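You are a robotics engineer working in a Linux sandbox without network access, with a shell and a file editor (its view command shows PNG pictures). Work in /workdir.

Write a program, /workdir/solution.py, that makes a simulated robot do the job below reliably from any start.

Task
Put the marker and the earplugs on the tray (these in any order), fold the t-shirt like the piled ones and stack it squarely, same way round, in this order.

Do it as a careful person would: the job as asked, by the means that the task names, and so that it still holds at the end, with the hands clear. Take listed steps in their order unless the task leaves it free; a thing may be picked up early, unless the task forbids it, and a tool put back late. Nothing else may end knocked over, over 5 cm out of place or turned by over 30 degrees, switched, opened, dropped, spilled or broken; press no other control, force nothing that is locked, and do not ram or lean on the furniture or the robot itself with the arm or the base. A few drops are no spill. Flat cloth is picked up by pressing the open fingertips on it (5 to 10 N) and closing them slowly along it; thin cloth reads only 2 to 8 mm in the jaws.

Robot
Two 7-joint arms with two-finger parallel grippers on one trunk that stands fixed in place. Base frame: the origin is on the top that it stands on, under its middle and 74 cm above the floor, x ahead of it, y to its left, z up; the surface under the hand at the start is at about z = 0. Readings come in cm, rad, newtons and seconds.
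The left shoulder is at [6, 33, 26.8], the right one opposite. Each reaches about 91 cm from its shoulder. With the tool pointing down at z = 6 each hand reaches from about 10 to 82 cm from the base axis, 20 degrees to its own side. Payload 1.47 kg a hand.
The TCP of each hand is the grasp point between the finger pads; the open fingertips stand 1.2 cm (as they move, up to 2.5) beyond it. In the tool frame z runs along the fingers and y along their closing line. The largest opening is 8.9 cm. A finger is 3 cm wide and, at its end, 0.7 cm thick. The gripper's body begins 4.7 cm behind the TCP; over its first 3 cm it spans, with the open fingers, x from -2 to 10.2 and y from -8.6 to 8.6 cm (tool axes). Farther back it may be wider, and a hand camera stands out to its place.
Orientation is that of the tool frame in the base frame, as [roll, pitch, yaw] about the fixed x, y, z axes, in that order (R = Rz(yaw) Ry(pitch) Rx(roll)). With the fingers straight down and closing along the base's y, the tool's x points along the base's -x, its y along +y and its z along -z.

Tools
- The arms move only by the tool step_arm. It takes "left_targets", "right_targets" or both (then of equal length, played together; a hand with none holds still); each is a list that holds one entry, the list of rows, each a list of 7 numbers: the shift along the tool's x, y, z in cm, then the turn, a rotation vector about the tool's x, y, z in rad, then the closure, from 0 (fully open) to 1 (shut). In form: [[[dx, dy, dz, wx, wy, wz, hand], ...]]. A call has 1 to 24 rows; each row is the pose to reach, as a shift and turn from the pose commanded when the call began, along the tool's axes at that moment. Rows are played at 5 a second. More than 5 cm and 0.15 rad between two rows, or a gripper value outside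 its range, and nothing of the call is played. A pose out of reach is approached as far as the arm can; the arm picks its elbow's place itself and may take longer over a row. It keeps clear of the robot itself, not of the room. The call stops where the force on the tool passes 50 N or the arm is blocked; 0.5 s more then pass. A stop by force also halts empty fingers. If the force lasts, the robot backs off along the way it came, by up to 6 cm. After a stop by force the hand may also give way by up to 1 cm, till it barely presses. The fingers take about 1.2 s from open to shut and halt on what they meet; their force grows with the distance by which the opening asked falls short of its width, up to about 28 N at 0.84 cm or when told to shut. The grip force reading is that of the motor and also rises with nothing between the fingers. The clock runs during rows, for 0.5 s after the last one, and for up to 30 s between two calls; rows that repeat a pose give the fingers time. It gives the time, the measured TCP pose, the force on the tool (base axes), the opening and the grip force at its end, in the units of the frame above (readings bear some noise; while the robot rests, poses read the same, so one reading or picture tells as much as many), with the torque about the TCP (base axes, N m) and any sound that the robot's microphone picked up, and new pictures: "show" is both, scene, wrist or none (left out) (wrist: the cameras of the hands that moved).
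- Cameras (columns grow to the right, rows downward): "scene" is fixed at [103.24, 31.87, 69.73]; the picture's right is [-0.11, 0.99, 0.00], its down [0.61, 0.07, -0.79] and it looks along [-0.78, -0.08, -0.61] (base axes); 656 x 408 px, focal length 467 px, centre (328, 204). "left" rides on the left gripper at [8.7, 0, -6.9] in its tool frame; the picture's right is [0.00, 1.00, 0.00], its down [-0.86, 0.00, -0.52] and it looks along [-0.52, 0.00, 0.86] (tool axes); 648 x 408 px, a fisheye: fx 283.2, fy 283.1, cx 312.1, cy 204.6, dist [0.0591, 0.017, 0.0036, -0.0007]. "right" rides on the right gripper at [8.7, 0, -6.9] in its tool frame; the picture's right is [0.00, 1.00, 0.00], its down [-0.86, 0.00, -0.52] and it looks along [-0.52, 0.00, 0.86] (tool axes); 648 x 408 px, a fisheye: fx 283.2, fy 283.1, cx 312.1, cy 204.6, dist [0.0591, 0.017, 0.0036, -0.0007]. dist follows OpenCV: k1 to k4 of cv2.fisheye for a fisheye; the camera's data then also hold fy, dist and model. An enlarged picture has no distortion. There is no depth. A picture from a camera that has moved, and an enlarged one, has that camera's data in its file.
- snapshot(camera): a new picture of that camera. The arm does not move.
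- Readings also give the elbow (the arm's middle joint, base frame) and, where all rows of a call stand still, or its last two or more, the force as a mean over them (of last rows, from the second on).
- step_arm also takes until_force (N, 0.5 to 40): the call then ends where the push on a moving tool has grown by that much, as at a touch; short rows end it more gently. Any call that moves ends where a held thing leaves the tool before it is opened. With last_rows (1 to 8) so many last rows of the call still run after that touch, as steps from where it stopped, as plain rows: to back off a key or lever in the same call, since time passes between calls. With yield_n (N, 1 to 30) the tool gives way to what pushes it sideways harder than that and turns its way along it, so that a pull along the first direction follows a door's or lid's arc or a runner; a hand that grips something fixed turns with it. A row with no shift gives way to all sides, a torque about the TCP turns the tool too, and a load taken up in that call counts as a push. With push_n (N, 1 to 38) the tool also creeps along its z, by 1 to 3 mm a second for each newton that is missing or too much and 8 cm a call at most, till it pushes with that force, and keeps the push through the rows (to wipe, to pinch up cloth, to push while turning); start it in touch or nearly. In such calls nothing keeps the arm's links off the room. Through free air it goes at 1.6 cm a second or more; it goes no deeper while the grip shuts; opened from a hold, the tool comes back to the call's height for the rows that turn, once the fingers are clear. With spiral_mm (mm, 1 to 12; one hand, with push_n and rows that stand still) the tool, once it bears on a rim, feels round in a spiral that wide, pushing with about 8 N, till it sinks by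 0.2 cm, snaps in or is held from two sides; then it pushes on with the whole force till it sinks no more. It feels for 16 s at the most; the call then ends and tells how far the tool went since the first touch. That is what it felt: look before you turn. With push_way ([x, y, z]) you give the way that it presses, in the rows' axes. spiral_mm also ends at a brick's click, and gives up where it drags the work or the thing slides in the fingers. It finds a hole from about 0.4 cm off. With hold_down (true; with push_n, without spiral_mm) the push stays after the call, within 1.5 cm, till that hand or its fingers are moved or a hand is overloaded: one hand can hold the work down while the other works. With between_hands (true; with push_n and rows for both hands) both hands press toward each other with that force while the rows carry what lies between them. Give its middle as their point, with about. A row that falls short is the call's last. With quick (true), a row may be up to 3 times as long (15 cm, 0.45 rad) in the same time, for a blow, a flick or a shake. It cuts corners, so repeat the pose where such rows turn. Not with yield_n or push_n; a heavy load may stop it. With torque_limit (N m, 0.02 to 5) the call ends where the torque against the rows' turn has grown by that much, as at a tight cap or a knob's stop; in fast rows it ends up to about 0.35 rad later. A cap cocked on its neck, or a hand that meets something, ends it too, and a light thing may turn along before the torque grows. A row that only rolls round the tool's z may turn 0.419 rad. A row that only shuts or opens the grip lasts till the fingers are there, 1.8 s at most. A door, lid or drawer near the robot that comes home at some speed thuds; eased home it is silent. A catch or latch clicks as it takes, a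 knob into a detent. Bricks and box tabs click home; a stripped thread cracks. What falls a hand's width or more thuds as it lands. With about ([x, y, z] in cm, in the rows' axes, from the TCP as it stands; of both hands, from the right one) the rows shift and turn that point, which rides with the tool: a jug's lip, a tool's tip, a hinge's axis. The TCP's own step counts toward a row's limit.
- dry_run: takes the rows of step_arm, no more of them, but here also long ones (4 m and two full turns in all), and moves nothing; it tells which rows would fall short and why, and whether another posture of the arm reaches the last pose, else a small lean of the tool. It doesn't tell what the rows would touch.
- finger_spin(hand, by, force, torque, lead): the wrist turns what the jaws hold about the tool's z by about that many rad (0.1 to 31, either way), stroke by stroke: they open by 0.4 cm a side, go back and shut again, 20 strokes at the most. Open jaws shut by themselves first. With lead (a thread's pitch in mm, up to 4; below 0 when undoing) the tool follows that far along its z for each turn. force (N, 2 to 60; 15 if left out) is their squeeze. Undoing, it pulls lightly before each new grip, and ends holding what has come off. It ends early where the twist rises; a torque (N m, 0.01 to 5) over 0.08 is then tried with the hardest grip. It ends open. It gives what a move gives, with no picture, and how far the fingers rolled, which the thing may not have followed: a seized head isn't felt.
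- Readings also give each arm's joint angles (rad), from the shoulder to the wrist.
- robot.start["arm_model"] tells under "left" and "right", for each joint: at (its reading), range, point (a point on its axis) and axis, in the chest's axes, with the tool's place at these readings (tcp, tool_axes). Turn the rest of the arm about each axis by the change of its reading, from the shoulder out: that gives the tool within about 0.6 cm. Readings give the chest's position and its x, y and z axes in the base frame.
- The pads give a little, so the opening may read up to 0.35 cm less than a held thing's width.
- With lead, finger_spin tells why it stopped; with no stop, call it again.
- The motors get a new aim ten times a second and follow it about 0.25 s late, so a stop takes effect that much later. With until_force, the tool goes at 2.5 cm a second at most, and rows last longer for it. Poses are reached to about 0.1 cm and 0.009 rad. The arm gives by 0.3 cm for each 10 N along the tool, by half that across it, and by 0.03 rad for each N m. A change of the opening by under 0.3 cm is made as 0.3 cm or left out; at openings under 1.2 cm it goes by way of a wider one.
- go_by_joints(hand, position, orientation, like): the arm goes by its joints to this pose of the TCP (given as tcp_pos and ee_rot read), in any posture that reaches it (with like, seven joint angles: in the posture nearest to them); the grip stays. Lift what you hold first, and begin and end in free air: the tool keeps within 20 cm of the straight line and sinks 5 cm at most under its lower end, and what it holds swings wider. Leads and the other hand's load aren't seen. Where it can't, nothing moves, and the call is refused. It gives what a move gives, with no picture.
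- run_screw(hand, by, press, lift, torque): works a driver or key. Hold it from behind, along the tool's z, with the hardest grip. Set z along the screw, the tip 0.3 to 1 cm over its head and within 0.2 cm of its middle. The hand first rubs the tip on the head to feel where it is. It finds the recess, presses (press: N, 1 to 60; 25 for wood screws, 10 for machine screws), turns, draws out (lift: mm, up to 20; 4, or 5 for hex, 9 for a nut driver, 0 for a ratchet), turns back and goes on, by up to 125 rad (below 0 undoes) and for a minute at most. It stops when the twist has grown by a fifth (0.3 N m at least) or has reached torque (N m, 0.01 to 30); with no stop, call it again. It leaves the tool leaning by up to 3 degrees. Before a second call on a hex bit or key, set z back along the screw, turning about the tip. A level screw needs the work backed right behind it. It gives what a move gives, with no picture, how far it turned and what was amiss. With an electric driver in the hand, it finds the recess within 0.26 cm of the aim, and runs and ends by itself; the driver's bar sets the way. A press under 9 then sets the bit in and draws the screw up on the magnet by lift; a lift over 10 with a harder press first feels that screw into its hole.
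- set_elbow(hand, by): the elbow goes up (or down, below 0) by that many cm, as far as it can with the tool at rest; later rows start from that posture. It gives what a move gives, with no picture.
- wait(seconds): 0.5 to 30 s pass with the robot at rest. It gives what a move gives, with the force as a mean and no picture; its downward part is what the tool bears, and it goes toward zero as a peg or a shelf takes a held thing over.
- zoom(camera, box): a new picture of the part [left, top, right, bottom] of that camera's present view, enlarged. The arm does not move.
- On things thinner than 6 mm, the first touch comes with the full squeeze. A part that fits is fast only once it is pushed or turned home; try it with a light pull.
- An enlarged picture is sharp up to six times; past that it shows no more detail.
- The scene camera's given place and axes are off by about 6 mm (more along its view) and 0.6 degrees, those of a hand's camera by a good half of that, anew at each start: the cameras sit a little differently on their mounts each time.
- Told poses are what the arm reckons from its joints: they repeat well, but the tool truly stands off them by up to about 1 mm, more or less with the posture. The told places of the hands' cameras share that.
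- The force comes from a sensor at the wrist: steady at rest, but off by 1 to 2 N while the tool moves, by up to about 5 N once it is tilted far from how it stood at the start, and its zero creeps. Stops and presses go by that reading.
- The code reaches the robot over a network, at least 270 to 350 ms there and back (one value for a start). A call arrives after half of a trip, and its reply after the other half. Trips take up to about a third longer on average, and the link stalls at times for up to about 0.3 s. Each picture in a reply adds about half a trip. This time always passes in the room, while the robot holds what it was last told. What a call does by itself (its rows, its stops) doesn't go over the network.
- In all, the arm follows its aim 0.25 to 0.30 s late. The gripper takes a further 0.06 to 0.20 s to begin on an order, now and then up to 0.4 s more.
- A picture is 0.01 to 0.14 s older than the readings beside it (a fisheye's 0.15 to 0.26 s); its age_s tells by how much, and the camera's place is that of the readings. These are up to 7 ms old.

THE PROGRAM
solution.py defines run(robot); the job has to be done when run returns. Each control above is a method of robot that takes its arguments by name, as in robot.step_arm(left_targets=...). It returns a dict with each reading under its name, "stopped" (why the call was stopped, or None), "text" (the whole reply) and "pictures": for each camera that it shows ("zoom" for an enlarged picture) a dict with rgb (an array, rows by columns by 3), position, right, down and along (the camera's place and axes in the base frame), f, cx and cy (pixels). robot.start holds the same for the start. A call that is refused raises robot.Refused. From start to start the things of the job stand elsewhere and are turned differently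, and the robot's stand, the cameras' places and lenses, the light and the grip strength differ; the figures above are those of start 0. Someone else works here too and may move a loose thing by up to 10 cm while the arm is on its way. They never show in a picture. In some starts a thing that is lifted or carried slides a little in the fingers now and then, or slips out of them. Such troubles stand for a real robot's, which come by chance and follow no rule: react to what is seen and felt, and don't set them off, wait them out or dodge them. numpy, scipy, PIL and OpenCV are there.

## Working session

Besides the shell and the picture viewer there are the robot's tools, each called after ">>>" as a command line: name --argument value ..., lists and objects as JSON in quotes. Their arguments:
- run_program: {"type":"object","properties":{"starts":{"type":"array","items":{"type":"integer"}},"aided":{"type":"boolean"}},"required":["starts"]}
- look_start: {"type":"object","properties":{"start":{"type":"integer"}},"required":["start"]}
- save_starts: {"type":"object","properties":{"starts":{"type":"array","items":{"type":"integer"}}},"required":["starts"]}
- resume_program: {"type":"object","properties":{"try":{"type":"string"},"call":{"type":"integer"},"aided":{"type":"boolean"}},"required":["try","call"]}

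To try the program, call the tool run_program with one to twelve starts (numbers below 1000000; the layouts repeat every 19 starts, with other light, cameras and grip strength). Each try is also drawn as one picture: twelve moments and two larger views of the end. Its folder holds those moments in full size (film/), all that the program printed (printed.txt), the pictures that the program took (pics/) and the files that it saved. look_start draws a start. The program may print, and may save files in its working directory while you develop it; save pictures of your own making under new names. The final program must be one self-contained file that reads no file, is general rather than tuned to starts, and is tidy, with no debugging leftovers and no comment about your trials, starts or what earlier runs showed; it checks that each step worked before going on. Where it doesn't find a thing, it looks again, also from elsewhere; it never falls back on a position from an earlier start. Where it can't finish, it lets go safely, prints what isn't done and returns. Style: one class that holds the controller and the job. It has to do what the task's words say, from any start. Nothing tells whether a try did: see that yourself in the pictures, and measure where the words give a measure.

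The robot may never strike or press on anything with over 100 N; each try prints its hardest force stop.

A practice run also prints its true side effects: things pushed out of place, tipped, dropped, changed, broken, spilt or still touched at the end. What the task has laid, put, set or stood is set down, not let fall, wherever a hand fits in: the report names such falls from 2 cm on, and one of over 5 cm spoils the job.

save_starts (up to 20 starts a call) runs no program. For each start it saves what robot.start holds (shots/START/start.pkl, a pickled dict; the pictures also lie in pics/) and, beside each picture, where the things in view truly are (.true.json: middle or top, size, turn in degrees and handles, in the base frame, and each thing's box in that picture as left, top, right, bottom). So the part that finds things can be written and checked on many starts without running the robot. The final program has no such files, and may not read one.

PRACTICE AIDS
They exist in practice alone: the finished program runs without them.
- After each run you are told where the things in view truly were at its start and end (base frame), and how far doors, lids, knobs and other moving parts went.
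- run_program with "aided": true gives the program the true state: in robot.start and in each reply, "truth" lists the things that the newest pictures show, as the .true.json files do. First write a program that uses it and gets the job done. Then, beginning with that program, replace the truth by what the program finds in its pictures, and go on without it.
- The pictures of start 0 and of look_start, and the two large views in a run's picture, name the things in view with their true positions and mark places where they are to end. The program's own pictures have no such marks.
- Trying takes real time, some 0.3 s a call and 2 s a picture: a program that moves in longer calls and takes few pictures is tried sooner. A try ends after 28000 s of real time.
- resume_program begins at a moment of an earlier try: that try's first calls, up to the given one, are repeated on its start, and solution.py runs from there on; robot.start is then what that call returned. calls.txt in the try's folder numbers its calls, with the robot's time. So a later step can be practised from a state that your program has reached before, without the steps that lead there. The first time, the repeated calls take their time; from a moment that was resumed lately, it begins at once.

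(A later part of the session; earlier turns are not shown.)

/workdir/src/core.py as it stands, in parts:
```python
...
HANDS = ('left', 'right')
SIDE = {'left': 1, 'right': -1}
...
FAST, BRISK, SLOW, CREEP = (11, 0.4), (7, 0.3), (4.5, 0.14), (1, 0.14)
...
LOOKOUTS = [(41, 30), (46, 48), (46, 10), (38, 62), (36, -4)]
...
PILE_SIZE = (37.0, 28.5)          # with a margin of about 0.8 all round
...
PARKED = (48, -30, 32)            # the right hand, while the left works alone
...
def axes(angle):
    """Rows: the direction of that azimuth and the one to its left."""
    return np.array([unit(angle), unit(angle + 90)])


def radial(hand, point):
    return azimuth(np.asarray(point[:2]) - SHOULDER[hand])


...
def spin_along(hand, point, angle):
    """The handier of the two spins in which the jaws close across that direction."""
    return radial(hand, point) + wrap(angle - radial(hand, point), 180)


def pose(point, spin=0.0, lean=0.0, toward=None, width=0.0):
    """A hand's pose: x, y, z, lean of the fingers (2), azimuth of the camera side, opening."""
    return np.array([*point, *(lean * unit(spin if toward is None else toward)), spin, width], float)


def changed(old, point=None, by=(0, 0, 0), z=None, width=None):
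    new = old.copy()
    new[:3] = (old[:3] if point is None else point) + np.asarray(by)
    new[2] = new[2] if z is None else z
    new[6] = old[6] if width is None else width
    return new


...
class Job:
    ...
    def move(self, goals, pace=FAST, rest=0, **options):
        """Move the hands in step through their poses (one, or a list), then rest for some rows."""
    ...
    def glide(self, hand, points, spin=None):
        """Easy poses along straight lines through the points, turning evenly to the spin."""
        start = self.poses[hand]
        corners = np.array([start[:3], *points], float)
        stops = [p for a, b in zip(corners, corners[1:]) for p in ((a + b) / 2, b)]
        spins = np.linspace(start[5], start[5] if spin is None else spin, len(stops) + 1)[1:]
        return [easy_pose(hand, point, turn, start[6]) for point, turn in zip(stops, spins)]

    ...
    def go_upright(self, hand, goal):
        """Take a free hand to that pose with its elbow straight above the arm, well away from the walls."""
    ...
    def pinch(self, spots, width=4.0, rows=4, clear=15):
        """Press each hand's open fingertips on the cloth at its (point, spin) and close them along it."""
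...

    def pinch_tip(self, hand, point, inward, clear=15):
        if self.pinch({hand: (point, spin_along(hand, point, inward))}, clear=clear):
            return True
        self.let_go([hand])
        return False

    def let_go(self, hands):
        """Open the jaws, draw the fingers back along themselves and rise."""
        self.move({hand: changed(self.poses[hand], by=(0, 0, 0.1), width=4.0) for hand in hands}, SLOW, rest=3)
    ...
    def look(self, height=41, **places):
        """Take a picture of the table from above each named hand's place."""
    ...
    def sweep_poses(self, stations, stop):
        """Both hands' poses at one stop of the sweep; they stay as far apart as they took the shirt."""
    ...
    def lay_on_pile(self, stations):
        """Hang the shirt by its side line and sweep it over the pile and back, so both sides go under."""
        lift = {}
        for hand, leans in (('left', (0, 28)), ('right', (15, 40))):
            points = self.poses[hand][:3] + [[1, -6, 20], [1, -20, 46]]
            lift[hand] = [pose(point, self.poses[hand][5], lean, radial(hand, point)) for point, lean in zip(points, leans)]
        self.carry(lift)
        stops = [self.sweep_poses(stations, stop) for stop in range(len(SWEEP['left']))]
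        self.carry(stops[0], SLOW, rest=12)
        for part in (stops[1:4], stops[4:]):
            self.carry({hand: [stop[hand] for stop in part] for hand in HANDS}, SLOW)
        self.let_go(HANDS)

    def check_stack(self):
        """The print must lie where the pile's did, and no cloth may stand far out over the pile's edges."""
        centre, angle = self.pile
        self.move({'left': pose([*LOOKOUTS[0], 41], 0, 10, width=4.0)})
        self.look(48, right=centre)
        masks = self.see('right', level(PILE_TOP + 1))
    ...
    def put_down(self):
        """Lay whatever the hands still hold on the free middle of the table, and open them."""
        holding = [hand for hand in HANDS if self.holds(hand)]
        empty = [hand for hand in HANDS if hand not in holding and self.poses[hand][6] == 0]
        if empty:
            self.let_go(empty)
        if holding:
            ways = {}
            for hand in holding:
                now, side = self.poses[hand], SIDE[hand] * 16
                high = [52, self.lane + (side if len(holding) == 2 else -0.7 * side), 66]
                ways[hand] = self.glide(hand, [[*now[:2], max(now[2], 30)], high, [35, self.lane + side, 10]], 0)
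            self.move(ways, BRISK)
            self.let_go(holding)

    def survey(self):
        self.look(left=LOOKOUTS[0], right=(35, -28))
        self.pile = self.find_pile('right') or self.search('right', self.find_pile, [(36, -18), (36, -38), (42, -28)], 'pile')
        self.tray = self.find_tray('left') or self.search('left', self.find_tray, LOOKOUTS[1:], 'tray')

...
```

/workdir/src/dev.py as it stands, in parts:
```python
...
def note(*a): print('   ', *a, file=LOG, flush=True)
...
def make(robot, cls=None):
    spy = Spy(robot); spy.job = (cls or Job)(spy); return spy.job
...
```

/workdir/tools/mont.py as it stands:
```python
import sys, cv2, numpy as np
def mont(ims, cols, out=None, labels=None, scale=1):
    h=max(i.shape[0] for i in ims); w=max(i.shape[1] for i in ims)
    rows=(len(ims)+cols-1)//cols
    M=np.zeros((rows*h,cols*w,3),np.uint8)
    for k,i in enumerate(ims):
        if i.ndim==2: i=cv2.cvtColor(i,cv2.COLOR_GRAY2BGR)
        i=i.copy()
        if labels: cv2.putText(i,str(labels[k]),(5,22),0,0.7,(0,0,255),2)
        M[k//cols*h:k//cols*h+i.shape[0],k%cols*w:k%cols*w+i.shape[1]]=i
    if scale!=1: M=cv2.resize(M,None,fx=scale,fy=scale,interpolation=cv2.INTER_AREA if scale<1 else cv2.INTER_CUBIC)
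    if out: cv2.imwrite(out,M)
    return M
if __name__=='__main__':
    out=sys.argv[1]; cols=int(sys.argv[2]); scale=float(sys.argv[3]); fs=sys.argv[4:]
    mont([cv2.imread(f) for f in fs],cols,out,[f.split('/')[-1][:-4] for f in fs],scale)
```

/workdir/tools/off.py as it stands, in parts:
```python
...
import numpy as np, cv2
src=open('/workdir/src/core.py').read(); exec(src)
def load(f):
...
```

```bash
cd /workdir && sed -n 466,482p runs/020_start25/log.txt | cut -c1-260; echo; sed -n 275,292p runs/020_start26/log.txt | cut -c1-260; ls runs/020_start25 | head -50; grep -n "" runs/020_start25/calls.txt | sed -n 218,226p | cut -c1-250
```

```text
#218 t=621.2/7301 spread.carry  |L 52.0 44.7 60.0 w0.21 F 0.2 -0.6 -0.2 |R 51.9 -13.2 59.5 w0.44 F 0.1 1.3 -1.0 
          HS [[50.4, -13.1, 57.1], [58.1, -7.4, 39.4], [60.9, 45.6, 39.5], [51.5, 2.9, 31.4]] N [54.0, 35.3, 42.9]
#219 t=625.1/7331 spread.stretch  |L 52.0 51.1 60.0 w0.0 F -0.2 0.3 0.0 |R 51.8 -19.8 59.4 w0.44 F 0.2 0.5 -0.9 stopped in row 7 (left hand): the held thing left the tool; the commanded pose i
    !! stretch the shirt slipped out when drawn taut
    !! spread the shirt slipped out when drawn taut
    !! lay_slantwise the shirt slipped out when drawn taut
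    !! take_sleeves the shirt slipped out when drawn taut
#220 t=626.7/7342 put_down.let_go  |L 52.0 51.2 60.1 w4.01 F 0.3 -0.2 0.4 |R 51.8 -19.8 59.4 w0.44 F 0.1 0.7 -1.1 
#221 t=628.2/7351 put_down.let_go  |L 49.4 50.4 71.1 w4.01 F 0.6 -0.7 0.2 |R 51.9 -19.8 59.4 w0.44 F 0.0 0.7 -1.0 
#222 t=632.1/7383 fold_and_stack.put_down  |L 49.2 50.5 71.2 w4.01 F 0.5 -0.4 0.4 |R 46.1 23.4 46.3 w0.4 F -0.4 1.0 -0.6 stopped in row 15 (right hand): the force on the tool passed its limit at 50 N (
#223 t=633.8/7396 put_down.let_go  |L 49.2 50.5 71.2 w4.01 F 0.3 -0.4 0.5 |R 46.1 23.4 46.4 w4.01 F -0.5 0.7 0.1 
#224 t=635.0/7401 put_down.let_go  |L 49.2 50.4 71.2 w4.01 F 0.1 -0.5 0.2 |R 43.9 20.4 56.8 w4.01 F -0.1 0.8 -1.1 
#225 t=637.1/7406 take_any_tip.look  |L 40.8 37.8 41.0 w4.01 F 0.2 0.2 -0.2 |R 37.9 5.7 40.9 w4.01 F 0.0 0.4 0.2 
          HS [[40.1, 21.5, 0.8], [49.2, 22.0, 2.0], [63.0, 41.1, -10.7], [47.0, 32.5, 0.1]] N [57.2, 42.7, 0.2]
    = find_shirt (<14981>, <577>)
#226 t=639.2/7409 take_any_tip.look  |L 59.8 46.3 40.9 w4.01 F 0.8 -0.5 -0.5 |R 41.1 13.1 40.9 w4.01 F 0.0 0.9 -0.2 
          HS [[40.1, 21.5, 0.8], [49.2, 22.0, 2.0], [63.0, 41.1, -10.7], [47.0, 32.5, 0.1]] N [57.2, 42.7, 0.2]

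    = find_shirt (<29863>, <97>)
    = corner ([38.86, -9.66], 135.44)
    = match_sleeve (1.42, [38.86, -9.66], 135.44, 1)
    = corner ([36.31, -12.26], 135.51)
#126 t=321.4/5025 change_hold.carry  |L 32.1 31.8 11.9 w0.29 F -0.1 0.2 0.1 |R 48.0 -30.0 32.1 w4.04 F 0.4 -0.1 -0.3 
          HS [[34.8, 33.0, 9.4], [34.6, 14.9, 0.1], [21.4, -19.8, 0.1], [38.7, 3.1, 1.3]] N [35.0, -10.0, 0.2]
#127 t=323.3/5051 change_hold.let_go  |L 32.1 31.8 12.0 w3.96 F 0.2 0.8 0.1 |R 48.0 -30.0 32.1 w4.04 F 0.4 -0.2 -0.1 
#128 t=325.5/5065 change_hold.let_go  |L 40.0 31.4 24.0 w3.96 F 0.1 0.3 0.3 |R 48.0 -30.0 32.1 w4.04 F 0.3 0.0 -0.3 
#129 t=328.3/5068 pinch.go_upright go_by_joints |L 36.4 -12.2 15.1 w3.96 F 0.0 0.2 0.2 |R 48.0 -30.0 32.1 w4.04 F 0.4 0.0 -0.3 
#130 t=330.1/5069 pinch.go_upright  |L 36.2 -12.3 14.9 w3.96 F 0.1 0.5 0.4 |R 48.0 -30.0 32.1 w4.04 F 0.4 0.1 0.0 
#131 t=331.6/5088 pinch_tip.pinch  |L 36.3 -13.4 6.0 w4.04 F 0.9 0.2 2.5 |R 48.0 -30.0 32.1 w4.04 F 0.1 -0.1 0.0 stopped in row 2 (left hand): the force on the tool passed its limit at 50 N (th
    = pinch False
#132 t=333.3/5111 pinch_tip.let_go  |L 36.4 -13.3 6.1 w4.0 F 1.2 0.7 2.6 |R 48.0 -30.0 32.1 w4.04 F 0.1 -0.4 0.0 
#133 t=334.7/5128 pinch_tip.let_go  |L 36.2 -13.2 18.0 w3.96 F 0.0 0.6 0.3 |R 48.0 -30.0 32.1 w4.04 F 0.4 0.1 -0.2 
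    = pinch_tip False
#134 t=337.0/5134 take_any_tip.look  |L 41.0 29.8 41.1 w3.96 F 0.3 0.3 0.3 |R 38.0 -2.3 41.0 w4.04 F 0.4 -0.3 -0.4 
          HS [[32.0, 32.8, 5.2], [34.6, 14.9, 0.1], [21.3, -19.9, 0.1], [38.6, 3.2, 1.3]] N [35.0, -10.0, 0.2]
    = find_shirt (<19690>, <140>)
001_survey.look.pkl
002_put_on_tray.look.pkl
003_put_on_tray.pick.pkl
007_put_on_tray.set_on_tray.pkl
012_put_on_tray.look.pkl
015_put_on_tray.look.pkl
016_put_on_tray.pick.pkl
020_put_on_tray.set_on_tray.pkl
025_put_on_tray.look.pkl
026_take_any_tip.look.pkl
027_take_any_tip.look.pkl
035_take_lowest_tip.carry.pkl
036_take_lowest_tip.carry.pkl
037_take_lowest_tip.carry.pkl
038_take_lowest_tip.look.pkl
039_take_lowest_tip.look.pkl
044_spread.carry.pkl
046_lay_slantwise.carry.pkl
047_lay_slantwise.carry.pkl
049_lay_slantwise.look.pkl
054_spread.carry.pkl
056_lay_open.carry.pkl
057_lay_open.carry.pkl
060_find_fold_line.look.pkl
061_find_fold_line.find_hem.pkl
069_fold_in_half.carry.pkl
071_fold_in_half.carry.pkl
072_fold_in_half.carry.pkl
073_fold_in_half.carry.pkl
076_find_half_fold.look.pkl
083_lay_on_pile.carry.pkl
084_lay_on_pile.carry.pkl
085_lay_on_pile.carry.pkl
086_lay_on_pile.carry.pkl
090_check_stack.look.pkl
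091_take_any_tip.look.pkl
100_take_any_tip.look.pkl
101_take_any_tip.look.pkl
109_take_lowest_tip.carry.pkl
110_take_lowest_tip.carry.pkl
111_take_lowest_tip.carry.pkl
112_take_lowest_tip.look.pkl
113_take_lowest_tip.look.pkl
114_take_lowest_tip.carry.pkl
115_take_lowest_tip.carry.pkl
116_take_lowest_tip.carry.pkl
117_take_lowest_tip.look.pkl
118_take_lowest_tip.look.pkl
123_spread.carry.pkl
125_lay_slantwise.carry.pkl
218:218 621.2 s step_arm
219:219 625.1 s step_arm
220:220 626.7 s step_arm
221:221 628.2 s step_arm
222:222 632.1 s step_arm
223:223 633.8 s step_arm
224:224 635.0 s step_arm
225:225 637.1 s step_arm
226:226 639.2 s step_arm
```

```bash
cd /workdir && python3 - <<'EOF'
s=open('src/core.py').read()
old='''    def pinch_tip(self, hand, point, inward, clear=15):
        if self.pinch({hand: (point, spin_along(hand, point, inward))}, clear=clear):
'''
new='''    def pinch_tip(self, hand, point, inward, clear=15):
        """Pinch there with one hand, or as near to it as keeps the fingers off the pile's edge."""
        centre, angle = self.pile
        along, across = (point - centre) @ axes(angle).T
        if abs(along) < PILE_SIZE[0] / 2 + 3.5 and abs(across - PILE_SIZE[1] / 2) < 3.5:
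            point = centre + np.array([along, PILE_SIZE[1] / 2 + 3.5]) @ axes(angle)
        if self.pinch({hand: (point, spin_along(hand, point, inward))}, clear=clear):
'''
assert old in s; s=s.replace(old,new)
old='''        if holding:
            ways = {}
            for hand in holding:
                now, side = self.poses[hand], SIDE[hand] * 16
                high = [52, self.lane + (side if len(holding) == 2 else -0.7 * side), 66]
'''
new='''        if holding == ['right']:
            self.move({'left': pose([*LOOKOUTS[1], 41], 0, 10, width=4.0)})
        if holding:
            ways = {}
            for hand in holding:
                now, side = self.poses[hand], SIDE[hand] * 16
                high = [52, self.lane + side if len(holding) == 2 else min(self.lane - 0.7 * side, 14), 66]
'''
assert old in s; s=s.replace(old,new)
open('src/core.py','w').write(s)
EOF
cat > src/var.py <<'EOF'

class Test(Job):
    held = ()
    def holds(s, hand): return hand in s.held and s.poses[hand][6] == 0
def run(robot):
    j = make(robot, Test); j.survey(); note('= lane', j.lane)
    cases = {'slant': ((52, j.lane + 30, 60), (52, j.lane - 41, 60)), 'half': ((40, 25, 52), (40, -19, 52))}
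    for name, (l, r) in cases.items():
        for held in (('right',), ('left',)):
            j.look(left=(43, j.lane + 15), right=(43, j.lane - 25))
            j.move({'left': j.glide('left', [l], 0), 'right': j.glide('right', [r], 0)})
            j.move({h: changed(j.poses[h], width=0.0) for h in HANDS}, SLOW)
            note('= case', name, held); j.held = held; j.put_down(); j.held = ()
    for held in (('right',), ('left',)):
        j.look(left=(43, j.lane + 15), right=(43, j.lane - 25))
        st = {'left': -12.3, 'right': 15.3}
        j.move({'left': pose([28, 16, 30], 0), 'right': pose([55, 16, 30], 0, 15)})
        j.move({h: changed(j.poses[h], width=0.0) for h in HANDS}, SLOW)
        j.move({'left': pose([29, -4, 48], 0, 28, radial('left', (29, -4))), 'right': pose([56, -4, 48], 0, 40, radial('right', (56, -4)))}, BRISK)
        stops = [j.sweep_poses(st, k) for k in range(4)]
        j.move({h: [s[h] for s in stops] for h in HANDS}, SLOW)
        note('= case sweep', held); j.held = held; j.put_down(); j.held = ()
EOF
cat src/core.py src/dev.py src/var.py > solution.py && python3 -m py_compile solution.py && echo ok
```

```text
ok
```

>>> run_program --starts '[25,26,22]' --aided true

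```text
start 25: the program ran to its end; ended at 139 s after 56 calls; force stops 0; side effects: none; picture: runs/021_start25/film.png
truly, at the start (base frame, cm): marker middle [54.1, 1.5, 0.8], turned -35.0 degrees; tray middle [46.7, 66.3, 1.4], turned 146.0 degrees; earplugs middle [51.5, 33.7, 1.0], turned -142.0 degrees; blue t-shirt middle [30.1, 20.5, 4.1], its own corners (two of the hem, then the upper outer ends) [[39.6, 21.8, 0.9], [29.3, 18.3, 0.1], [38.7, 31.2, 0.8], [37.7, 14.0, 0.1]], the middle of its top edge [19.5, 24.0, 0.4], 12% lying open; washing basket middle [11.6, 67.7, 4.5], turned -177.0 degrees; folded work shirt middle [37.2, -23.9, 2.9], turned 106.0 degrees; folded work shirt middle [36.1, -24.8, 0.9], turned 103.0 degrees
truly, at the end (base frame, cm): marker middle [54.1, 1.5, 0.8], turned -35.0 degrees; tray middle [46.7, 66.3, 1.4], turned 146.0 degrees; earplugs middle [51.5, 33.7, 1.0], turned -142.0 degrees; blue t-shirt middle [30.1, 20.5, 4.1], its own corners (two of the hem, then the upper outer ends) [[39.6, 21.8, 0.9], [29.3, 18.3, 0.1], [38.7, 31.2, 0.8], [37.7, 14.0, 0.1]], the middle of its top edge [19.5, 24.0, 0.4], 12% lying open

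start 26: the program ran to its end; ended at 137 s after 56 calls; force stops 0; side effects: none; picture: runs/021_start26/film.png
truly, at the start (base frame, cm): marker middle [50.3, 0.9, 0.8], turned 176.0 degrees; tray middle [51.4, 63.2, 1.4], turned 102.0 degrees; earplugs middle [57.6, 21.5, 1.0], turned 142.0 degrees; blue t-shirt middle [30.1, 15.5, 4.1], its own corners (two of the hem, then the upper outer ends) [[39.6, 16.8, 0.9], [29.3, 13.3, 0.1], [38.7, 26.2, 0.8], [37.7, 9.0, 0.1]], the middle of its top edge [19.5, 19.0, 0.4], 12% lying open; washing basket middle [21.0, 58.7, 4.5], turned 163.0 degrees
truly, at the end (base frame, cm): marker middle [50.3, 0.9, 0.8], turned 176.0 degrees; tray middle [51.4, 63.2, 1.4], turned 102.0 degrees; earplugs middle [57.6, 21.5, 1.0], turned 142.0 degrees; blue t-shirt middle [30.1, 15.5, 4.1], its own corners (two of the hem, then the upper outer ends) [[39.6, 16.8, 0.9], [29.3, 13.3, 0.1], [38.7, 26.2, 0.8], [37.7, 9.0, 0.1]], the middle of its top edge [19.5, 19.0, 0.4], 12% lying open; washing basket middle [21.0, 58.7, 4.5], turned 163.0 degrees

start 22: the program ran to its end; ended at 143 s after 58 calls; force stops 0; side effects: none; picture: runs/021_start22/film.png
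truly, at the start (base frame, cm): marker middle [48.2, -4.8, 0.8], turned -2.0 degrees; tray middle [51.0, 50.3, 1.4], turned -126.0 degrees; earplugs middle [48.7, 25.5, 1.0], turned -4.0 degrees; blue t-shirt middle [30.1, 10.5, 4.1], its own corners (two of the hem, then the upper outer ends) [[39.6, 11.8, 0.9], [29.3, 8.3, 0.1], [38.7, 21.2, 0.8], [37.7, 4.1, 0.1]], the middle of its top edge [19.5, 14.0, 0.4], 12% lying open; washing basket middle [20.1, 57.1, 4.5], turned -174.0 degrees
truly, at the end (base frame, cm): marker middle [48.2, -4.8, 0.8], turned -2.0 degrees; tray middle [51.0, 50.3, 1.4], turned -126.0 degrees; earplugs middle [48.7, 25.5, 1.0], turned -4.0 degrees; blue t-shirt middle [30.1, 10.5, 4.1], its own corners (two of the hem, then the upper outer ends) [[39.6, 11.8, 0.9], [29.3, 8.3, 0.1], [38.7, 21.2, 0.8], [37.7, 4.1, 0.1]], the middle of its top edge [19.5, 14.0, 0.4], 12% lying open; folded work shirt middle [36.1, -34.1, 2.9], turned 76.0 degrees; washing basket middle [20.1, 57.1, 4.5], turned -174.0 degrees; folded work shirt middle [34.6, -34.6, 0.9], turned 74.0 degrees
```

```bash
cd /workdir && for k in 25 26 22; do echo == $k; grep -n -E "ELBOW|TEXT|stopped|case|lane" runs/021_start$k/log.txt | cut -c1-200; done; cat tools/final.py; echo -----; cat tools/edges.py; echo -----; cat tools/off.py; ls runs/021_start25 runs/021_start25/pics | head -60
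```

```text
== 25
5:    = lane 21.50000000000078
10:    = case slant ('right',)
21:    = case slant ('left',)
31:    = case half ('right',)
42:    = case half ('left',)
51:    ELBOW left [-12.3, 29.29, 49.98]
53:    ELBOW left [-12.3, 29.29, 49.98]
56:    = case sweep ('right',)
66:    ELBOW left [-13.29, 23.79, 47.6]
68:    ELBOW left [-13.21, 23.9, 47.61]
71:    = case sweep ('left',)
== 26
5:    = lane 14.700000000000685
10:    = case slant ('right',)
21:    = case slant ('left',)
31:    = case half ('right',)
42:    = case half ('left',)
54:    = case sweep ('right',)
67:    = case sweep ('left',)
== 22
5:    = lane 8.900000000000603
10:    = case slant ('right',)
21:    = case slant ('left',)
31:    = case half ('right',)
42:    = case half ('left',)
54:    = case sweep ('right',)
57:    TEXT left hand out of reach, approached as far as the arm can: row 1 (row 1: the arm would meet the other arm; short by 0.9 cm and 0.0 rad)
59:    TEXT left hand out of reach, approached as far as the arm can: row 1 (row 1: the arm would meet the other arm; short by 10.0 cm and 0.14 rad)
61:    TEXT right hand out of reach, approached as far as the arm can: row 19 (row 19: the arm would meet the other arm; short by 4.5 cm and 0.175 rad)
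72:    = case sweep ('left',)
74:#55 t=132.7/168 put_down.let_go  |L 20.4 -43.4 32.4 w0.0 F 0.8 -1.6 0.3 |R 45.4 -56.2 38.4 w3.99 F -0.9 -0.7 1.7 stopped in row 2 (left hand): the arm was blocked (arm near the other arm); the 
"""final.py run starts: the result over the pile's outline, from the hand and the scene camera"""
import sys,glob,pickle; sys.path.insert(0,'/workdir/tools')
from mont import *; from geo import *
ims=[];L=[]
pat=sys.argv[3] if len(sys.argv)>3 else 'check_stack.look'
for k in sys.argv[2].split(','):
    for f in sorted(glob.glob(f'/workdir/runs/{sys.argv[1]}_start{k}/*{pat}.pkl'))[-1:]:
        D=pickle.load(open(f,'rb')); c,a=D['pile']
        for t in D['truth'] or []:
            if 'folded' in t['name'] and t['centre'][2]>2: a=t['yaw']-90; c=np.array(t['centre'][:2])+0.7*np.array([np.cos(np.radians(a)),np.sin(np.radians(a))])
        v=np.array([np.cos(np.radians(a)),np.sin(np.radians(a))]); u=np.array([-v[1],v[0]]); s=9
        V,U=np.meshgrid(np.arange(-24,24,1/s),np.arange(-21,21,1/s),indexing='ij')
        P=np.dstack([c+V[...,None]*v+U[...,None]*u,np.full(V.shape,5.0)])
        uv=project(D['pictures']['right'],P).astype(np.float32)
        im=cv2.remap(np.ascontiguousarray(D['pictures']['right']['rgb'][:,:,::-1]),uv[...,0],uv[...,1],cv2.INTER_CUBIC)
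        im=cv2.convertScaleAbs(im,alpha=1.35)
        cv2.rectangle(im,(int((21-14.3)*s),int((24-19.3)*s)),(int((21+14.3)*s),int((24+17.9)*s)),(0,0,255),1)
        cv2.line(im,(21*s,0),(21*s,40),(0,0,255),1)
        ims.append(im); L.append(k)
mont(ims,int(sys.argv[4]) if len(sys.argv)>4 else min(4,len(ims)),'/workdir/view/a.png',L,1)
-----
"""edges.py run starts: the result's edges in the pile's true frame"""
import sys,glob,pickle; sys.path.insert(0,'/workdir/tools')
from off import *
pat=sys.argv[3] if len(sys.argv)>3 else 'check_stack.look'
for k in sys.argv[2].split(','):
  fs=sorted(glob.glob(f'/workdir/runs/{sys.argv[1]}_start{k}/*.pkl'))
  P=None
  for f in fs[:2]:
    for t in pickle.load(open(f,'rb'))['truth'] or []:
        if 'folded' in t['name'] and t['centre'][2]>2: P=t
  for f in [f for f in fs if pat in f][-1:]:
    j=load(f); c,a=j.pile; c=c-0.7*unit(a); err=''
    if P: err=f"pile err {np.round((c-P['centre'][:2])@axes(a).T,1)} {a-(P['yaw']-90):.1f}"; c,a=np.array(P['centre'][:2]),P['yaw']-90
    m=j.see('right',level(4.8)); s=blobs(ndimage.binary_fill_holes(m['cloth']|m['print']),300)[0]
    al,ac=((MAP[s]-c)@axes(a).T).T
    far=[round(float(ac[abs(al-x)<.5].min()),1) for x in (-12,-6,0,6,12,15)]; near=[round(float(ac[abs(al-x)<.5].max()),1) for x in (-12,0,15)]
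    fold=[round(float(al[abs(ac-y)<.5].max()),1) for y in (-11,0,11)]; top=[round(float(al[abs(ac-y)<.5].min()),1) for y in (-11,0,11)]
    L=MAP[blobs(m['print']&s,20,2)[0]]; pm=(middle(L,a)-c)@axes(a).T
    T=j.T; tt=''
    if T: tt=f"C {np.round(sorted(((np.array(T['corners'])[:,:2]-c)@axes(a).T).tolist(),key=lambda p:(p[0]>0,p[1])),1).tolist()} top {T['top_z']} mid {np.round((np.array(T['centre'][:2])-c)@axes(a).T,1)} neck {np.round((np.array(T['neck'][:2])-c)@axes(a).T,1)}"
    print(k,'far',far,'near',near,'fold',fold,'top',top,'print',pm.round(1),tt,err)
-----
"""offline: a Job fed with saved pictures"""
import sys,glob,pickle,re,importlib.util; sys.path.insert(0,'/workdir/tools')
import numpy as np, cv2
src=open('/workdir/src/core.py').read(); exec(src)
def load(f):
    d=pickle.load(open(f,'rb')); j=Job.__new__(Job); j.state=d['state']; j.pictures=d['pictures']; j.table_tint=d['tint']; j.pile=d['pile']; j.tray=d['tray']
    j.poses={}
    for h in HANDS: j.poses[h]=j.measured_pose(h,pose([0,0,0],width=j.jaws(h)))
    j.T=next((t for t in d['truth'] or [] if 'own_corners' in t and 'folded' not in t['name']),None); j.d=d
    return j
runs/021_start25:
001_survey.look.pkl
002_look.pkl
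011_look.pkl
019_look.pkl
028_look.pkl
036_look.pkl
047_look.pkl
calls.txt
film
film.png
log.txt
pics
printed.txt
solution.py

runs/021_start25/pics:
000_left.json
000_left.png
000_right.json
000_right.png
000_scene.json
000_scene.png
001_left.json
001_left.png
001_right.json
001_right.png
002_left.json
002_left.png
002_right.json
002_right.png
014_left.json
014_left.png
014_right.json
014_right.png
025_left.json
025_left.png
025_right.json
025_right.png
038_left.json
038_left.png
038_right.json
038_right.png
049_left.json
049_left.png
049_right.json
049_right.png
064_left.json
064_left.png
064_right.json
064_right.png
```

```bash
cd /workdir && sed -n 50,90p runs/021_start22/log.txt | cut -c1-300; sed -n 44,72p runs/021_start25/log.txt | cut -c1-200; cat runs/021_start25/pics/064_right.json; cat runs/021_start25/calls.txt | tail -5
```

```text
#37 t=83.9/106   |L 28.0 15.9 30.1 w0.0 F 0.0 -0.1 0.0 |R 54.9 16.0 29.8 w0.0 F 0.7 0.3 -1.2 
#38 t=85.0/108   |L 28.0 15.9 30.1 w0.0 F -0.2 -0.1 0.0 |R 55.0 16.0 30.0 w0.0 F 0.5 0.1 -0.4 
#39 t=87.5/111   |L 29.0 -4.0 48.0 w0.0 F -0.3 -0.5 -0.1 |R 56.0 -3.9 48.0 w0.0 F 1.9 -0.3 -1.4 
#40 t=93.0/118   |L 20.3 -43.4 32.9 w0.0 F 0.8 -1.5 0.2 |R 45.6 -56.3 34.0 w0.0 F 0.1 0.1 -0.1 
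    = case sweep ('right',)
#41 t=95.5/121 put_down.let_go  |L 20.4 -43.4 32.8 w3.99 F 0.6 -1.5 0.3 |R 45.6 -56.3 34.0 w0.0 F -0.1 0.1 -0.2 
#42 t=96.6/122 put_down.let_go  |L 19.7 -39.6 34.2 w3.99 F 0.9 -1.4 0.7 |R 45.6 -56.3 34.0 w0.0 F 0.0 0.3 -0.3 
    TEXT left hand out of reach, approached as far as the arm can: row 1 (row 1: the arm would meet the other arm; short by 0.9 cm and 0.0 rad)
#43 t=97.7/124 put_down  |L 19.7 -39.5 34.2 w3.99 F 0.8 -1.6 0.2 |R 45.6 -56.3 34.0 w0.0 F 0.0 0.4 -0.1 
    TEXT left hand out of reach, approached as far as the arm can: row 1 (row 1: the arm would meet the other arm; short by 10.0 cm and 0.14 rad)
#44 t=103.7/131 put_down  |L 19.7 -39.5 34.2 w3.99 F 1.1 -1.7 0.4 |R 44.7 4.9 42.0 w0.0 F 0.6 0.1 -0.3 
    TEXT right hand out of reach, approached as far as the arm can: row 19 (row 19: the arm would meet the other arm; short by 4.5 cm and 0.175 rad)
#45 t=105.4/133 put_down.let_go  |L 19.7 -39.5 34.2 w3.99 F 1.1 -1.7 0.4 |R 44.7 4.9 42.1 w3.99 F 1.1 0.2 -0.4 
#46 t=107.9/135 put_down.let_go  |L 19.7 -39.5 34.2 w3.99 F 0.8 -1.6 0.3 |R 44.0 4.2 53.9 w3.99 F 1.7 0.0 -0.8 
#47 t=112.0/141 look  |L 43.1 23.9 41.1 w3.99 F -0.4 -0.1 0.1 |R 43.0 -16.1 41.0 w3.99 F 0.4 -0.1 -0.4 
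          HS [[39.6, 11.8, 0.9], [29.3, 8.3, 0.1], [38.7, 21.2, 0.8], [37.7, 4.1, 0.1]] N [19.5, 14.0, 0.4]
#48 t=117.2/147 look.go_upright go_by_joints |L 43.0 23.9 41.0 w3.99 F -0.2 0.2 0.1 |R 43.0 -16.1 41.0 w3.99 F 0.4 0.1 -0.4 
#49 t=118.4/148 look.go_upright  |L 43.0 23.8 41.0 w3.99 F -0.3 0.2 0.2 |R 43.0 -16.1 41.0 w3.99 F 0.3 0.1 -0.2 
#50 t=120.2/151   |L 28.0 16.0 29.9 w0.0 F -0.1 -0.1 -0.1 |R 55.0 16.0 30.3 w0.0 F 0.6 -0.1 1.3 
#51 t=121.3/152   |L 28.0 16.0 29.9 w0.0 F -0.2 0.1 -0.2 |R 55.0 16.1 30.0 w0.0 F 0.5 -0.1 -0.6 
#52 t=123.8/156   |L 28.9 -3.9 47.8 w0.0 F 0.0 -0.6 0.2 |R 56.0 -4.0 48.0 w0.0 F 1.6 0.0 -1.5 
#53 t=128.8/163   |L 20.4 -43.4 32.4 w0.0 F 1.0 -1.2 0.2 |R 45.8 -56.2 34.0 w0.0 F -0.1 0.1 -0.3 
    = case sweep ('left',)
#54 t=131.3/167 put_down.let_go  |L 20.4 -43.4 32.4 w0.0 F 1.0 -1.3 0.1 |R 45.9 -56.4 34.1 w3.99 F 0.2 0.1 -0.1 
#55 t=132.7/168 put_down.let_go  |L 20.4 -43.4 32.4 w0.0 F 0.8 -1.6 0.3 |R 45.4 -56.2 38.4 w3.99 F -0.9 -0.7 1.7 stopped in row 2 (left hand): the arm was blocked (arm near the other arm); the 
#56 t=139.2/176 put_down  |L 35.2 24.9 9.8 w0.0 F -0.1 0.0 -0.4 |R 45.4 -56.1 37.8 w3.99 F 0.0 0.1 -0.1 
#57 t=141.0/179 put_down.let_go  |L 35.2 24.9 9.9 w3.99 F -0.2 0.2 -0.3 |R 45.4 -56.1 37.8 w3.99 F 0.0 0.2 -0.2 
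#58 t=142.6/180 put_down.let_go  |L 38.9 23.9 21.9 w3.99 F -0.1 0.1 -0.5 |R 45.4 -56.1 37.8 w3.99 F -0.1 0.2 -0.1 
#32 t=74.4/93 put_down.let_go  |L 40.0 25.1 52.1 w0.0 F 0.2 0.1 -0.2 |R 39.7 -19.1 64.0 w4.01 F -0.4 0.2 0.1 
#33 t=79.2/99 put_down  |L 35.1 37.5 10.0 w0.0 F -0.1 0.2 -0.3 |R 39.7 -19.1 64.0 w4.01 F -0.5 0.0 -0.2 
#34 t=81.7/101 put_down.let_go  |L 35.1 37.5 10.1 w4.01 F 0.3 0.2 0.0 |R 39.7 -19.1 64.0 w4.01 F -0.4 -0.1 -0.1 
#35 t=83.1/103 put_down.let_go  |L 39.6 38.2 22.1 w4.01 F 0.0 0.6 -0.1 |R 39.7 -19.1 64.0 w4.01 F -0.4 0.1 -0.2 
#36 t=85.8/108 look  |L 43.0 36.5 41.0 w4.01 F 0.0 -0.1 -0.1 |R 43.0 -3.5 41.1 w4.01 F -0.1 0.8 0.1 
          HS [[39.6, 21.8, 0.9], [29.3, 18.3, 0.1], [38.7, 31.2, 0.8], [37.7, 14.0, 0.1]] N [19.5, 24.0, 0.4]
#37 t=87.7/110   |L 28.0 16.0 30.0 w0.0 F 0.2 -0.5 -0.1 |R 55.0 16.0 30.1 w0.0 F -0.2 1.4 -0.1 
    ELBOW left [-12.3, 29.29, 49.98]
#38 t=88.7/112   |L 28.0 16.0 30.1 w0.0 F -0.3 -0.4 -0.1 |R 55.0 16.0 30.0 w0.0 F -0.3 0.9 -0.1 
    ELBOW left [-12.3, 29.29, 49.98]
#39 t=91.3/114   |L 29.1 -4.0 48.0 w0.0 F 0.1 0.4 0.0 |R 56.0 -3.9 48.0 w0.0 F -0.4 0.1 -0.2 
#40 t=95.7/120   |L 29.1 -39.1 32.7 w0.0 F -0.1 0.3 -0.3 |R 56.7 -39.1 34.0 w0.0 F -0.1 0.4 -0.5 
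    = case sweep ('right',)
#41 t=99.0/123 put_down.let_go  |L 29.0 -39.1 32.9 w4.01 F 0.1 0.2 -0.4 |R 56.7 -39.1 34.0 w0.0 F -0.3 0.6 -0.4 
#42 t=100.8/125 put_down.let_go  |L 27.6 -34.7 41.5 w4.01 F 0.5 0.3 -0.5 |R 56.7 -39.1 34.0 w0.0 F 0.0 0.7 -0.1 
#43 t=104.0/129 put_down  |L 46.0 47.9 41.1 w4.01 F 0.0 0.3 -0.1 |R 56.7 -39.1 33.9 w0.0 F -0.6 0.5 -0.1 
#44 t=109.4/135 put_down  |L 46.0 47.9 41.1 w4.01 F 0.0 0.0 0.0 |R 34.9 5.5 10.0 w0.0 F 0.1 0.3 -0.5 
#45 t=111.9/137 put_down.let_go  |L 46.0 47.9 41.1 w4.01 F 0.0 0.0 0.0 |R 35.0 5.5 10.1 w4.01 F -0.1 0.5 -0.1 
#46 t=113.3/139 put_down.let_go  |L 46.0 47.9 41.1 w4.01 F 0.0 0.0 0.2 |R 35.0 5.5 22.1 w4.01 F -0.5 0.0 -0.3 
#47 t=116.0/143 look  |L 43.0 36.5 41.0 w4.01 F 0.2 0.2 0.2 |R 43.0 -3.5 41.0 w4.01 F 0.0 0.6 -0.2 
          HS [[39.6, 21.8, 0.9], [29.3, 18.3, 0.1], [38.7, 31.2, 0.8], [37.7, 14.0, 0.1]] N [19.5, 24.0, 0.4]
#48 t=118.0/146   |L 28.0 16.0 30.0 w0.0 F 0.2 -0.5 0.3 |R 54.9 16.0 29.9 w0.0 F -0.1 0.5 -0.5 
    ELBOW left [-13.29, 23.79, 47.6]
#49 t=119.0/147   |L 28.0 16.0 30.0 w0.0 F 0.3 0.0 0.0 |R 55.0 16.0 30.0 w0.0 F 0.3 0.3 -0.1 
    ELBOW left [-13.21, 23.9, 47.61]
#50 t=121.5/151   |L 29.1 -4.0 48.1 w0.0 F 0.0 0.0 -0.1 |R 56.0 -4.0 48.0 w0.0 F 0.1 0.6 0.1 
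#51 t=125.9/157   |L 29.0 -39.2 32.8 w0.0 F 0.3 0.2 -0.1 |R 56.7 -39.0 33.9 w0.0 F 0.1 0.7 0.0 
    = case sweep ('left',)
#52 t=128.3/160 put_down.let_go  |L 29.0 -39.2 32.9 w0.0 F 0.5 0.2 -0.1 |R 56.8 -39.1 34.0 w4.01 F -0.1 0.3 0.0 
{"position": [50.48, -3.48, 49.29], "right": [0.0032, -1.0, -0.0015], "down": [-0.933, -0.0036, 0.3597], "along": [-0.3597, 0.0002, -0.9331], "f": 283.2, "cx": 312.1, "cy": 204.6, "fy": 283.1, "dist": [0.0591, 0.017, 0.0036, -0.0007], "model": "fisheye", "age_s": 0.196}52 128.3 s step_arm
53 129.6 s step_arm
54 135.2 s step_arm
55 137.7 s step_arm
56 139.1 s step_arm
```

```bash
cd /workdir && python3 - <<'EOF'
s=open('src/core.py').read()
old='''        self.carry(stops[0], SLOW, rest=12)
        for part in (stops[1:4], stops[4:]):
            self.carry({hand: [stop[hand] for stop in part] for hand in HANDS}, SLOW)
        self.let_go(HANDS)
'''
new='''        try:
            self.carry(stops[0], SLOW, rest=12)
            for part in (stops[1:4], stops[4:]):
                self.carry({hand: [stop[hand] for stop in part] for hand in HANDS}, SLOW)
        except RuntimeError:
            # Over the pile the arms lie too close together for one of them to leave alone.
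            self.move({hand: [stops[0][hand], lift[hand][-1]] for hand in HANDS}, SLOW)
            raise
        self.let_go(HANDS)
'''
assert old in s; s=s.replace(old,new)
old='''            self.move({'left': pose([*LOOKOUTS[1], 41], 0, 10, width=4.0)})
        if holding:
'''
new='''            self.move({'left': pose([*LOOKOUTS[1], 41], 0, 10, width=4.0)})
        if holding == ['left'] and self.poses['right'][1] > PARKED[1]:
            self.move({'right': pose(PARKED, 0, 10, width=4.0)})
        if holding:
'''
assert old in s; s=s.replace(old,new)
open('src/core.py','w').write(s)
EOF
cat > src/var.py <<'EOF'

class Test(Job):
    held = HANDS; count = 0; at = 99
    def holds(s, hand): return hand in s.held and s.poses[hand][6] == 0
    def carry(s, goals, pace=BRISK, **o):
        s.count += 1
        if s.count == s.at: s.held = s.after
        return Job.carry(s, goals, pace, **o)
def run(robot):
    j = make(robot, Test); j.survey(); note('= lane', j.lane)
    st = {'left': -12.3, 'right': 15.3}
    for at in (1, 3, 4):
      for after in (('right',), ('left',)):
        j.look(left=(43, j.lane + 15), right=(43, j.lane - 25))
        j.go_upright('right', pose([55, 16, 16], 0, width=4)); j.go_upright('left', pose([28, 16, 16], 0, width=4))
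        j.move({h: changed(j.poses[h], width=0.0, z=14) for h in HANDS}, SLOW)
        j.held = HANDS; j.count = 0; j.at = at; j.after = after
        note('= case', at, after)
        old = j.move
        first = [True]
        def move(goals, *a, **k):
            if first[0]:
                first[0] = False
                goals = {h: [changed(p, by=(0, 0, -11)) for p in w] for h, w in goals.items()}
            return old(goals, *a, **k)
        j.poses = {h: p for h, p in j.poses.items()}
        try: Job.lay_on_pile(j, st)
        except RuntimeError: j.put_down()
EOF
python3 - <<'EOF'
s=open('/workdir/src/var.py').read()
a=s.index("        old = j.move"); b=s.index("        try: Job.lay_on_pile")
s=s[:a]+s[b:]
s=s.replace("z=14)","z=6)").replace("[55, 16, 16]","[55, 16, 14]").replace("[28, 16, 16]","[28, 16, 14]").replace("z=6)","z=13)")
open('/workdir/src/var.py','w').write(s)
EOF
cat src/var.py; cat src/core.py src/dev.py src/var.py > solution.py && python3 -m py_compile solution.py && echo ok
```

```text
class Test(Job):
    held = HANDS; count = 0; at = 99
    def holds(s, hand): return hand in s.held and s.poses[hand][6] == 0
    def carry(s, goals, pace=BRISK, **o):
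        s.count += 1
        if s.count == s.at: s.held = s.after
        return Job.carry(s, goals, pace, **o)
def run(robot):
    j = make(robot, Test); j.survey(); note('= lane', j.lane)
    st = {'left': -12.3, 'right': 15.3}
    for at in (1, 3, 4):
      for after in (('right',), ('left',)):
        j.look(left=(43, j.lane + 15), right=(43, j.lane - 25))
        j.go_upright('right', pose([55, 16, 14], 0, width=4)); j.go_upright('left', pose([28, 16, 14], 0, width=4))
        j.move({h: changed(j.poses[h], width=0.0, z=13) for h in HANDS}, SLOW)
        j.held = HANDS; j.count = 0; j.at = at; j.after = after
        note('= case', at, after)
        try: Job.lay_on_pile(j, st)
        except RuntimeError: j.put_down()
ok
```

```bash
cd /workdir && cat src/core.py src/dev.py src/var.py | sed 's/\[\[1, -6, 20\], \[1, -20, 46\]\]/[[1, -6, 10], [1, -20, 36]]/' > solution.py && grep -n "1, -20, 36" solution.py && python3 -m py_compile solution.py && echo ok
```

```text
832:            points = self.poses[hand][:3] + [[1, -6, 10], [1, -20, 36]]
ok
```

>>> run_program --starts '[25,26,22,2]' --aided true

```text
start 25: the program ran to its end; ended at 235 s after 93 calls; force stops 0; side effects: none; picture: runs/022_start25/film.png
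truly, at the start (base frame, cm): marker middle [54.1, 1.5, 0.8], turned -35.0 degrees; tray middle [46.7, 66.3, 1.4], turned 146.0 degrees; earplugs middle [51.5, 33.7, 1.0], turned -142.0 degrees; blue t-shirt middle [30.1, 20.5, 4.1], its own corners (two of the hem, then the upper outer ends) [[39.6, 21.8, 0.9], [29.3, 18.3, 0.1], [38.7, 31.2, 0.8], [37.7, 14.0, 0.1]], the middle of its top edge [19.5, 24.0, 0.4], 12% lying open; washing basket middle [11.6, 67.7, 4.5], turned -177.0 degrees; folded work shirt middle [37.2, -23.9, 2.9], turned 106.0 degrees; folded work shirt middle [36.1, -24.8, 0.9], turned 103.0 degrees
truly, at the end (base frame, cm): marker middle [54.1, 1.5, 0.8], turned -35.0 degrees; tray middle [46.7, 66.3, 1.4], turned 146.0 degrees; earplugs middle [51.5, 33.7, 1.0], turned -142.0 degrees; blue t-shirt middle [39.4, 28.4, 3.8], its own corners (two of the hem, then the upper outer ends) [[46.9, 26.3, 0.2], [35.5, 28.7, 0.1], [29.9, 25.6, 0.1], [51.5, 24.7, 0.1]], the middle of its top edge [28.9, 18.0, 0.9], 16% lying open; folded work shirt middle [37.2, -23.9, 2.9], turned 106.0 degrees; folded work shirt middle [36.1, -24.8, 0.9], turned 103.0 degrees

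start 26: the program ran to its end; ended at 236 s after 93 calls; force stops 0; side effects: none; picture: runs/022_start26/film.png
truly, at the start (base frame, cm): marker middle [50.3, 0.9, 0.8], turned 176.0 degrees; tray middle [51.4, 63.2, 1.4], turned 102.0 degrees; earplugs middle [57.6, 21.5, 1.0], turned 142.0 degrees; blue t-shirt middle [30.1, 15.5, 4.1], its own corners (two of the hem, then the upper outer ends) [[39.6, 16.8, 0.9], [29.3, 13.3, 0.1], [38.7, 26.2, 0.8], [37.7, 9.0, 0.1]], the middle of its top edge [19.5, 19.0, 0.4], 12% lying open; washing basket middle [21.0, 58.7, 4.5], turned 163.0 degrees
truly, at the end (base frame, cm): marker middle [50.3, 0.9, 0.8], turned 176.0 degrees; tray middle [51.4, 63.2, 1.4], turned 102.0 degrees; earplugs middle [57.6, 21.5, 1.0], turned 142.0 degrees; blue t-shirt middle [28.3, -4.1, 4.2], its own corners (two of the hem, then the upper outer ends) [[35.4, 2.9, 0.4], [28.7, -2.6, 0.7], [21.0, -0.1, 0.1], [38.6, -3.7, 0.1]], the middle of its top edge [15.3, -4.8, 1.3], 12% lying open; folded work shirt middle [42.1, -27.8, 2.9], turned 92.0 degrees; folded work shirt middle [40.4, -28.4, 0.9], turned 89.0 degrees; washing basket middle [21.0, 58.7, 4.5], turned 163.0 degrees

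start 22: the program ran to its end; ended at 238 s after 93 calls; force stops 0; side effects: none; picture: runs/022_start22/film.png
truly, at the start (base frame, cm): marker middle [48.2, -4.8, 0.8], turned -2.0 degrees; tray middle [51.0, 50.3, 1.4], turned -126.0 degrees; earplugs middle [48.7, 25.5, 1.0], turned -4.0 degrees; blue t-shirt middle [30.1, 10.5, 4.1], its own corners (two of the hem, then the upper outer ends) [[39.6, 11.8, 0.9], [29.3, 8.3, 0.1], [38.7, 21.2, 0.8], [37.7, 4.1, 0.1]], the middle of its top edge [19.5, 14.0, 0.4], 12% lying open; washing basket middle [20.1, 57.1, 4.5], turned -174.0 degrees
truly, at the end (base frame, cm): marker middle [48.2, -4.8, 0.8], turned -2.0 degrees; tray middle [51.0, 50.3, 1.4], turned -126.0 degrees; earplugs middle [48.7, 25.5, 1.0], turned -4.0 degrees; blue t-shirt middle [29.8, -3.1, 4.2], its own corners (two of the hem, then the upper outer ends) [[36.5, 2.5, 0.2], [30.0, -2.7, 0.2], [24.5, 5.4, 0.1], [38.4, -5.5, 0.1]], the middle of its top edge [17.4, -4.4, 0.3], 11% lying open; folded work shirt middle [36.1, -34.1, 2.9], turned 76.0 degrees; folded work shirt middle [34.6, -34.6, 0.9], turned 74.0 degrees; washing basket middle [20.1, 57.1, 4.5], turned -174.0 degrees

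start 2: the program ran to its end; ended at 234 s after 93 calls; force stops 0; side effects: none; picture: runs/022_start2/film.png
truly, at the start (base frame, cm): marker middle [48.6, 2.9, 0.8], turned -93.0 degrees; tray middle [47.8, 55.6, 1.4], turned 130.0 degrees; earplugs middle [53.2, 25.8, 1.0], turned -56.0 degrees; blue t-shirt middle [28.9, 18.5, 4.1], its own corners (two of the hem, then the upper outer ends) [[19.4, 17.2, 0.9], [29.7, 20.7, 0.1], [20.3, 7.8, 0.8], [21.3, 24.9, 0.1]], the middle of its top edge [39.5, 15.0, 0.4], 12% lying open; washing basket middle [15.2, 56.9, 4.5], turned 163.0 degrees
truly, at the end (base frame, cm): marker middle [48.6, 2.9, 0.8], turned -93.0 degrees; tray middle [47.8, 55.6, 1.4], turned 130.0 degrees; earplugs middle [53.2, 25.8, 1.0], turned -56.0 degrees; blue t-shirt middle [29.4, -6.9, 3.9], its own corners (two of the hem, then the upper outer ends) [[24.8, -8.8, 0.2], [30.8, -11.7, 0.1], [41.3, -6.9, 0.1], [21.8, -6.0, 0.1]], the middle of its top edge [33.6, 2.0, 0.3], 14% lying open; folded work shirt middle [39.4, -31.5, 2.9], turned 81.0 degrees; folded work shirt middle [37.8, -31.6, 0.9], turned 78.0 degrees; washing basket middle [15.2, 56.9, 4.5], turned 163.0 degrees
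```

```bash
cd /workdir && for k in 25 26 22 2; do echo == $k; grep -n -E "ELBOW|TEXT|stopped|case|lane" runs/022_start$k/log.txt | cut -c1-220; done
```

```text
== 25
5:    = lane 21.50000000000078
13:    = case 1 ('right',)
32:    = case 1 ('left',)
51:    = case 3 ('right',)
78:    = case 3 ('left',)
105:    = case 4 ('right',)
135:    = case 4 ('left',)
== 26
5:    = lane 14.500000000000682
13:    = case 1 ('right',)
32:    = case 1 ('left',)
51:    = case 3 ('right',)
78:    = case 3 ('left',)
105:    = case 4 ('right',)
135:    = case 4 ('left',)
== 22
5:    = lane 8.900000000000603
13:    = case 1 ('right',)
32:    = case 1 ('left',)
51:    = case 3 ('right',)
78:    = case 3 ('left',)
105:    = case 4 ('right',)
135:    = case 4 ('left',)
== 2
5:    = lane 11.50000000000064
13:    = case 1 ('right',)
32:    = case 1 ('left',)
51:    = case 3 ('right',)
78:    = case 3 ('left',)
105:    = case 4 ('right',)
135:    = case 4 ('left',)
```

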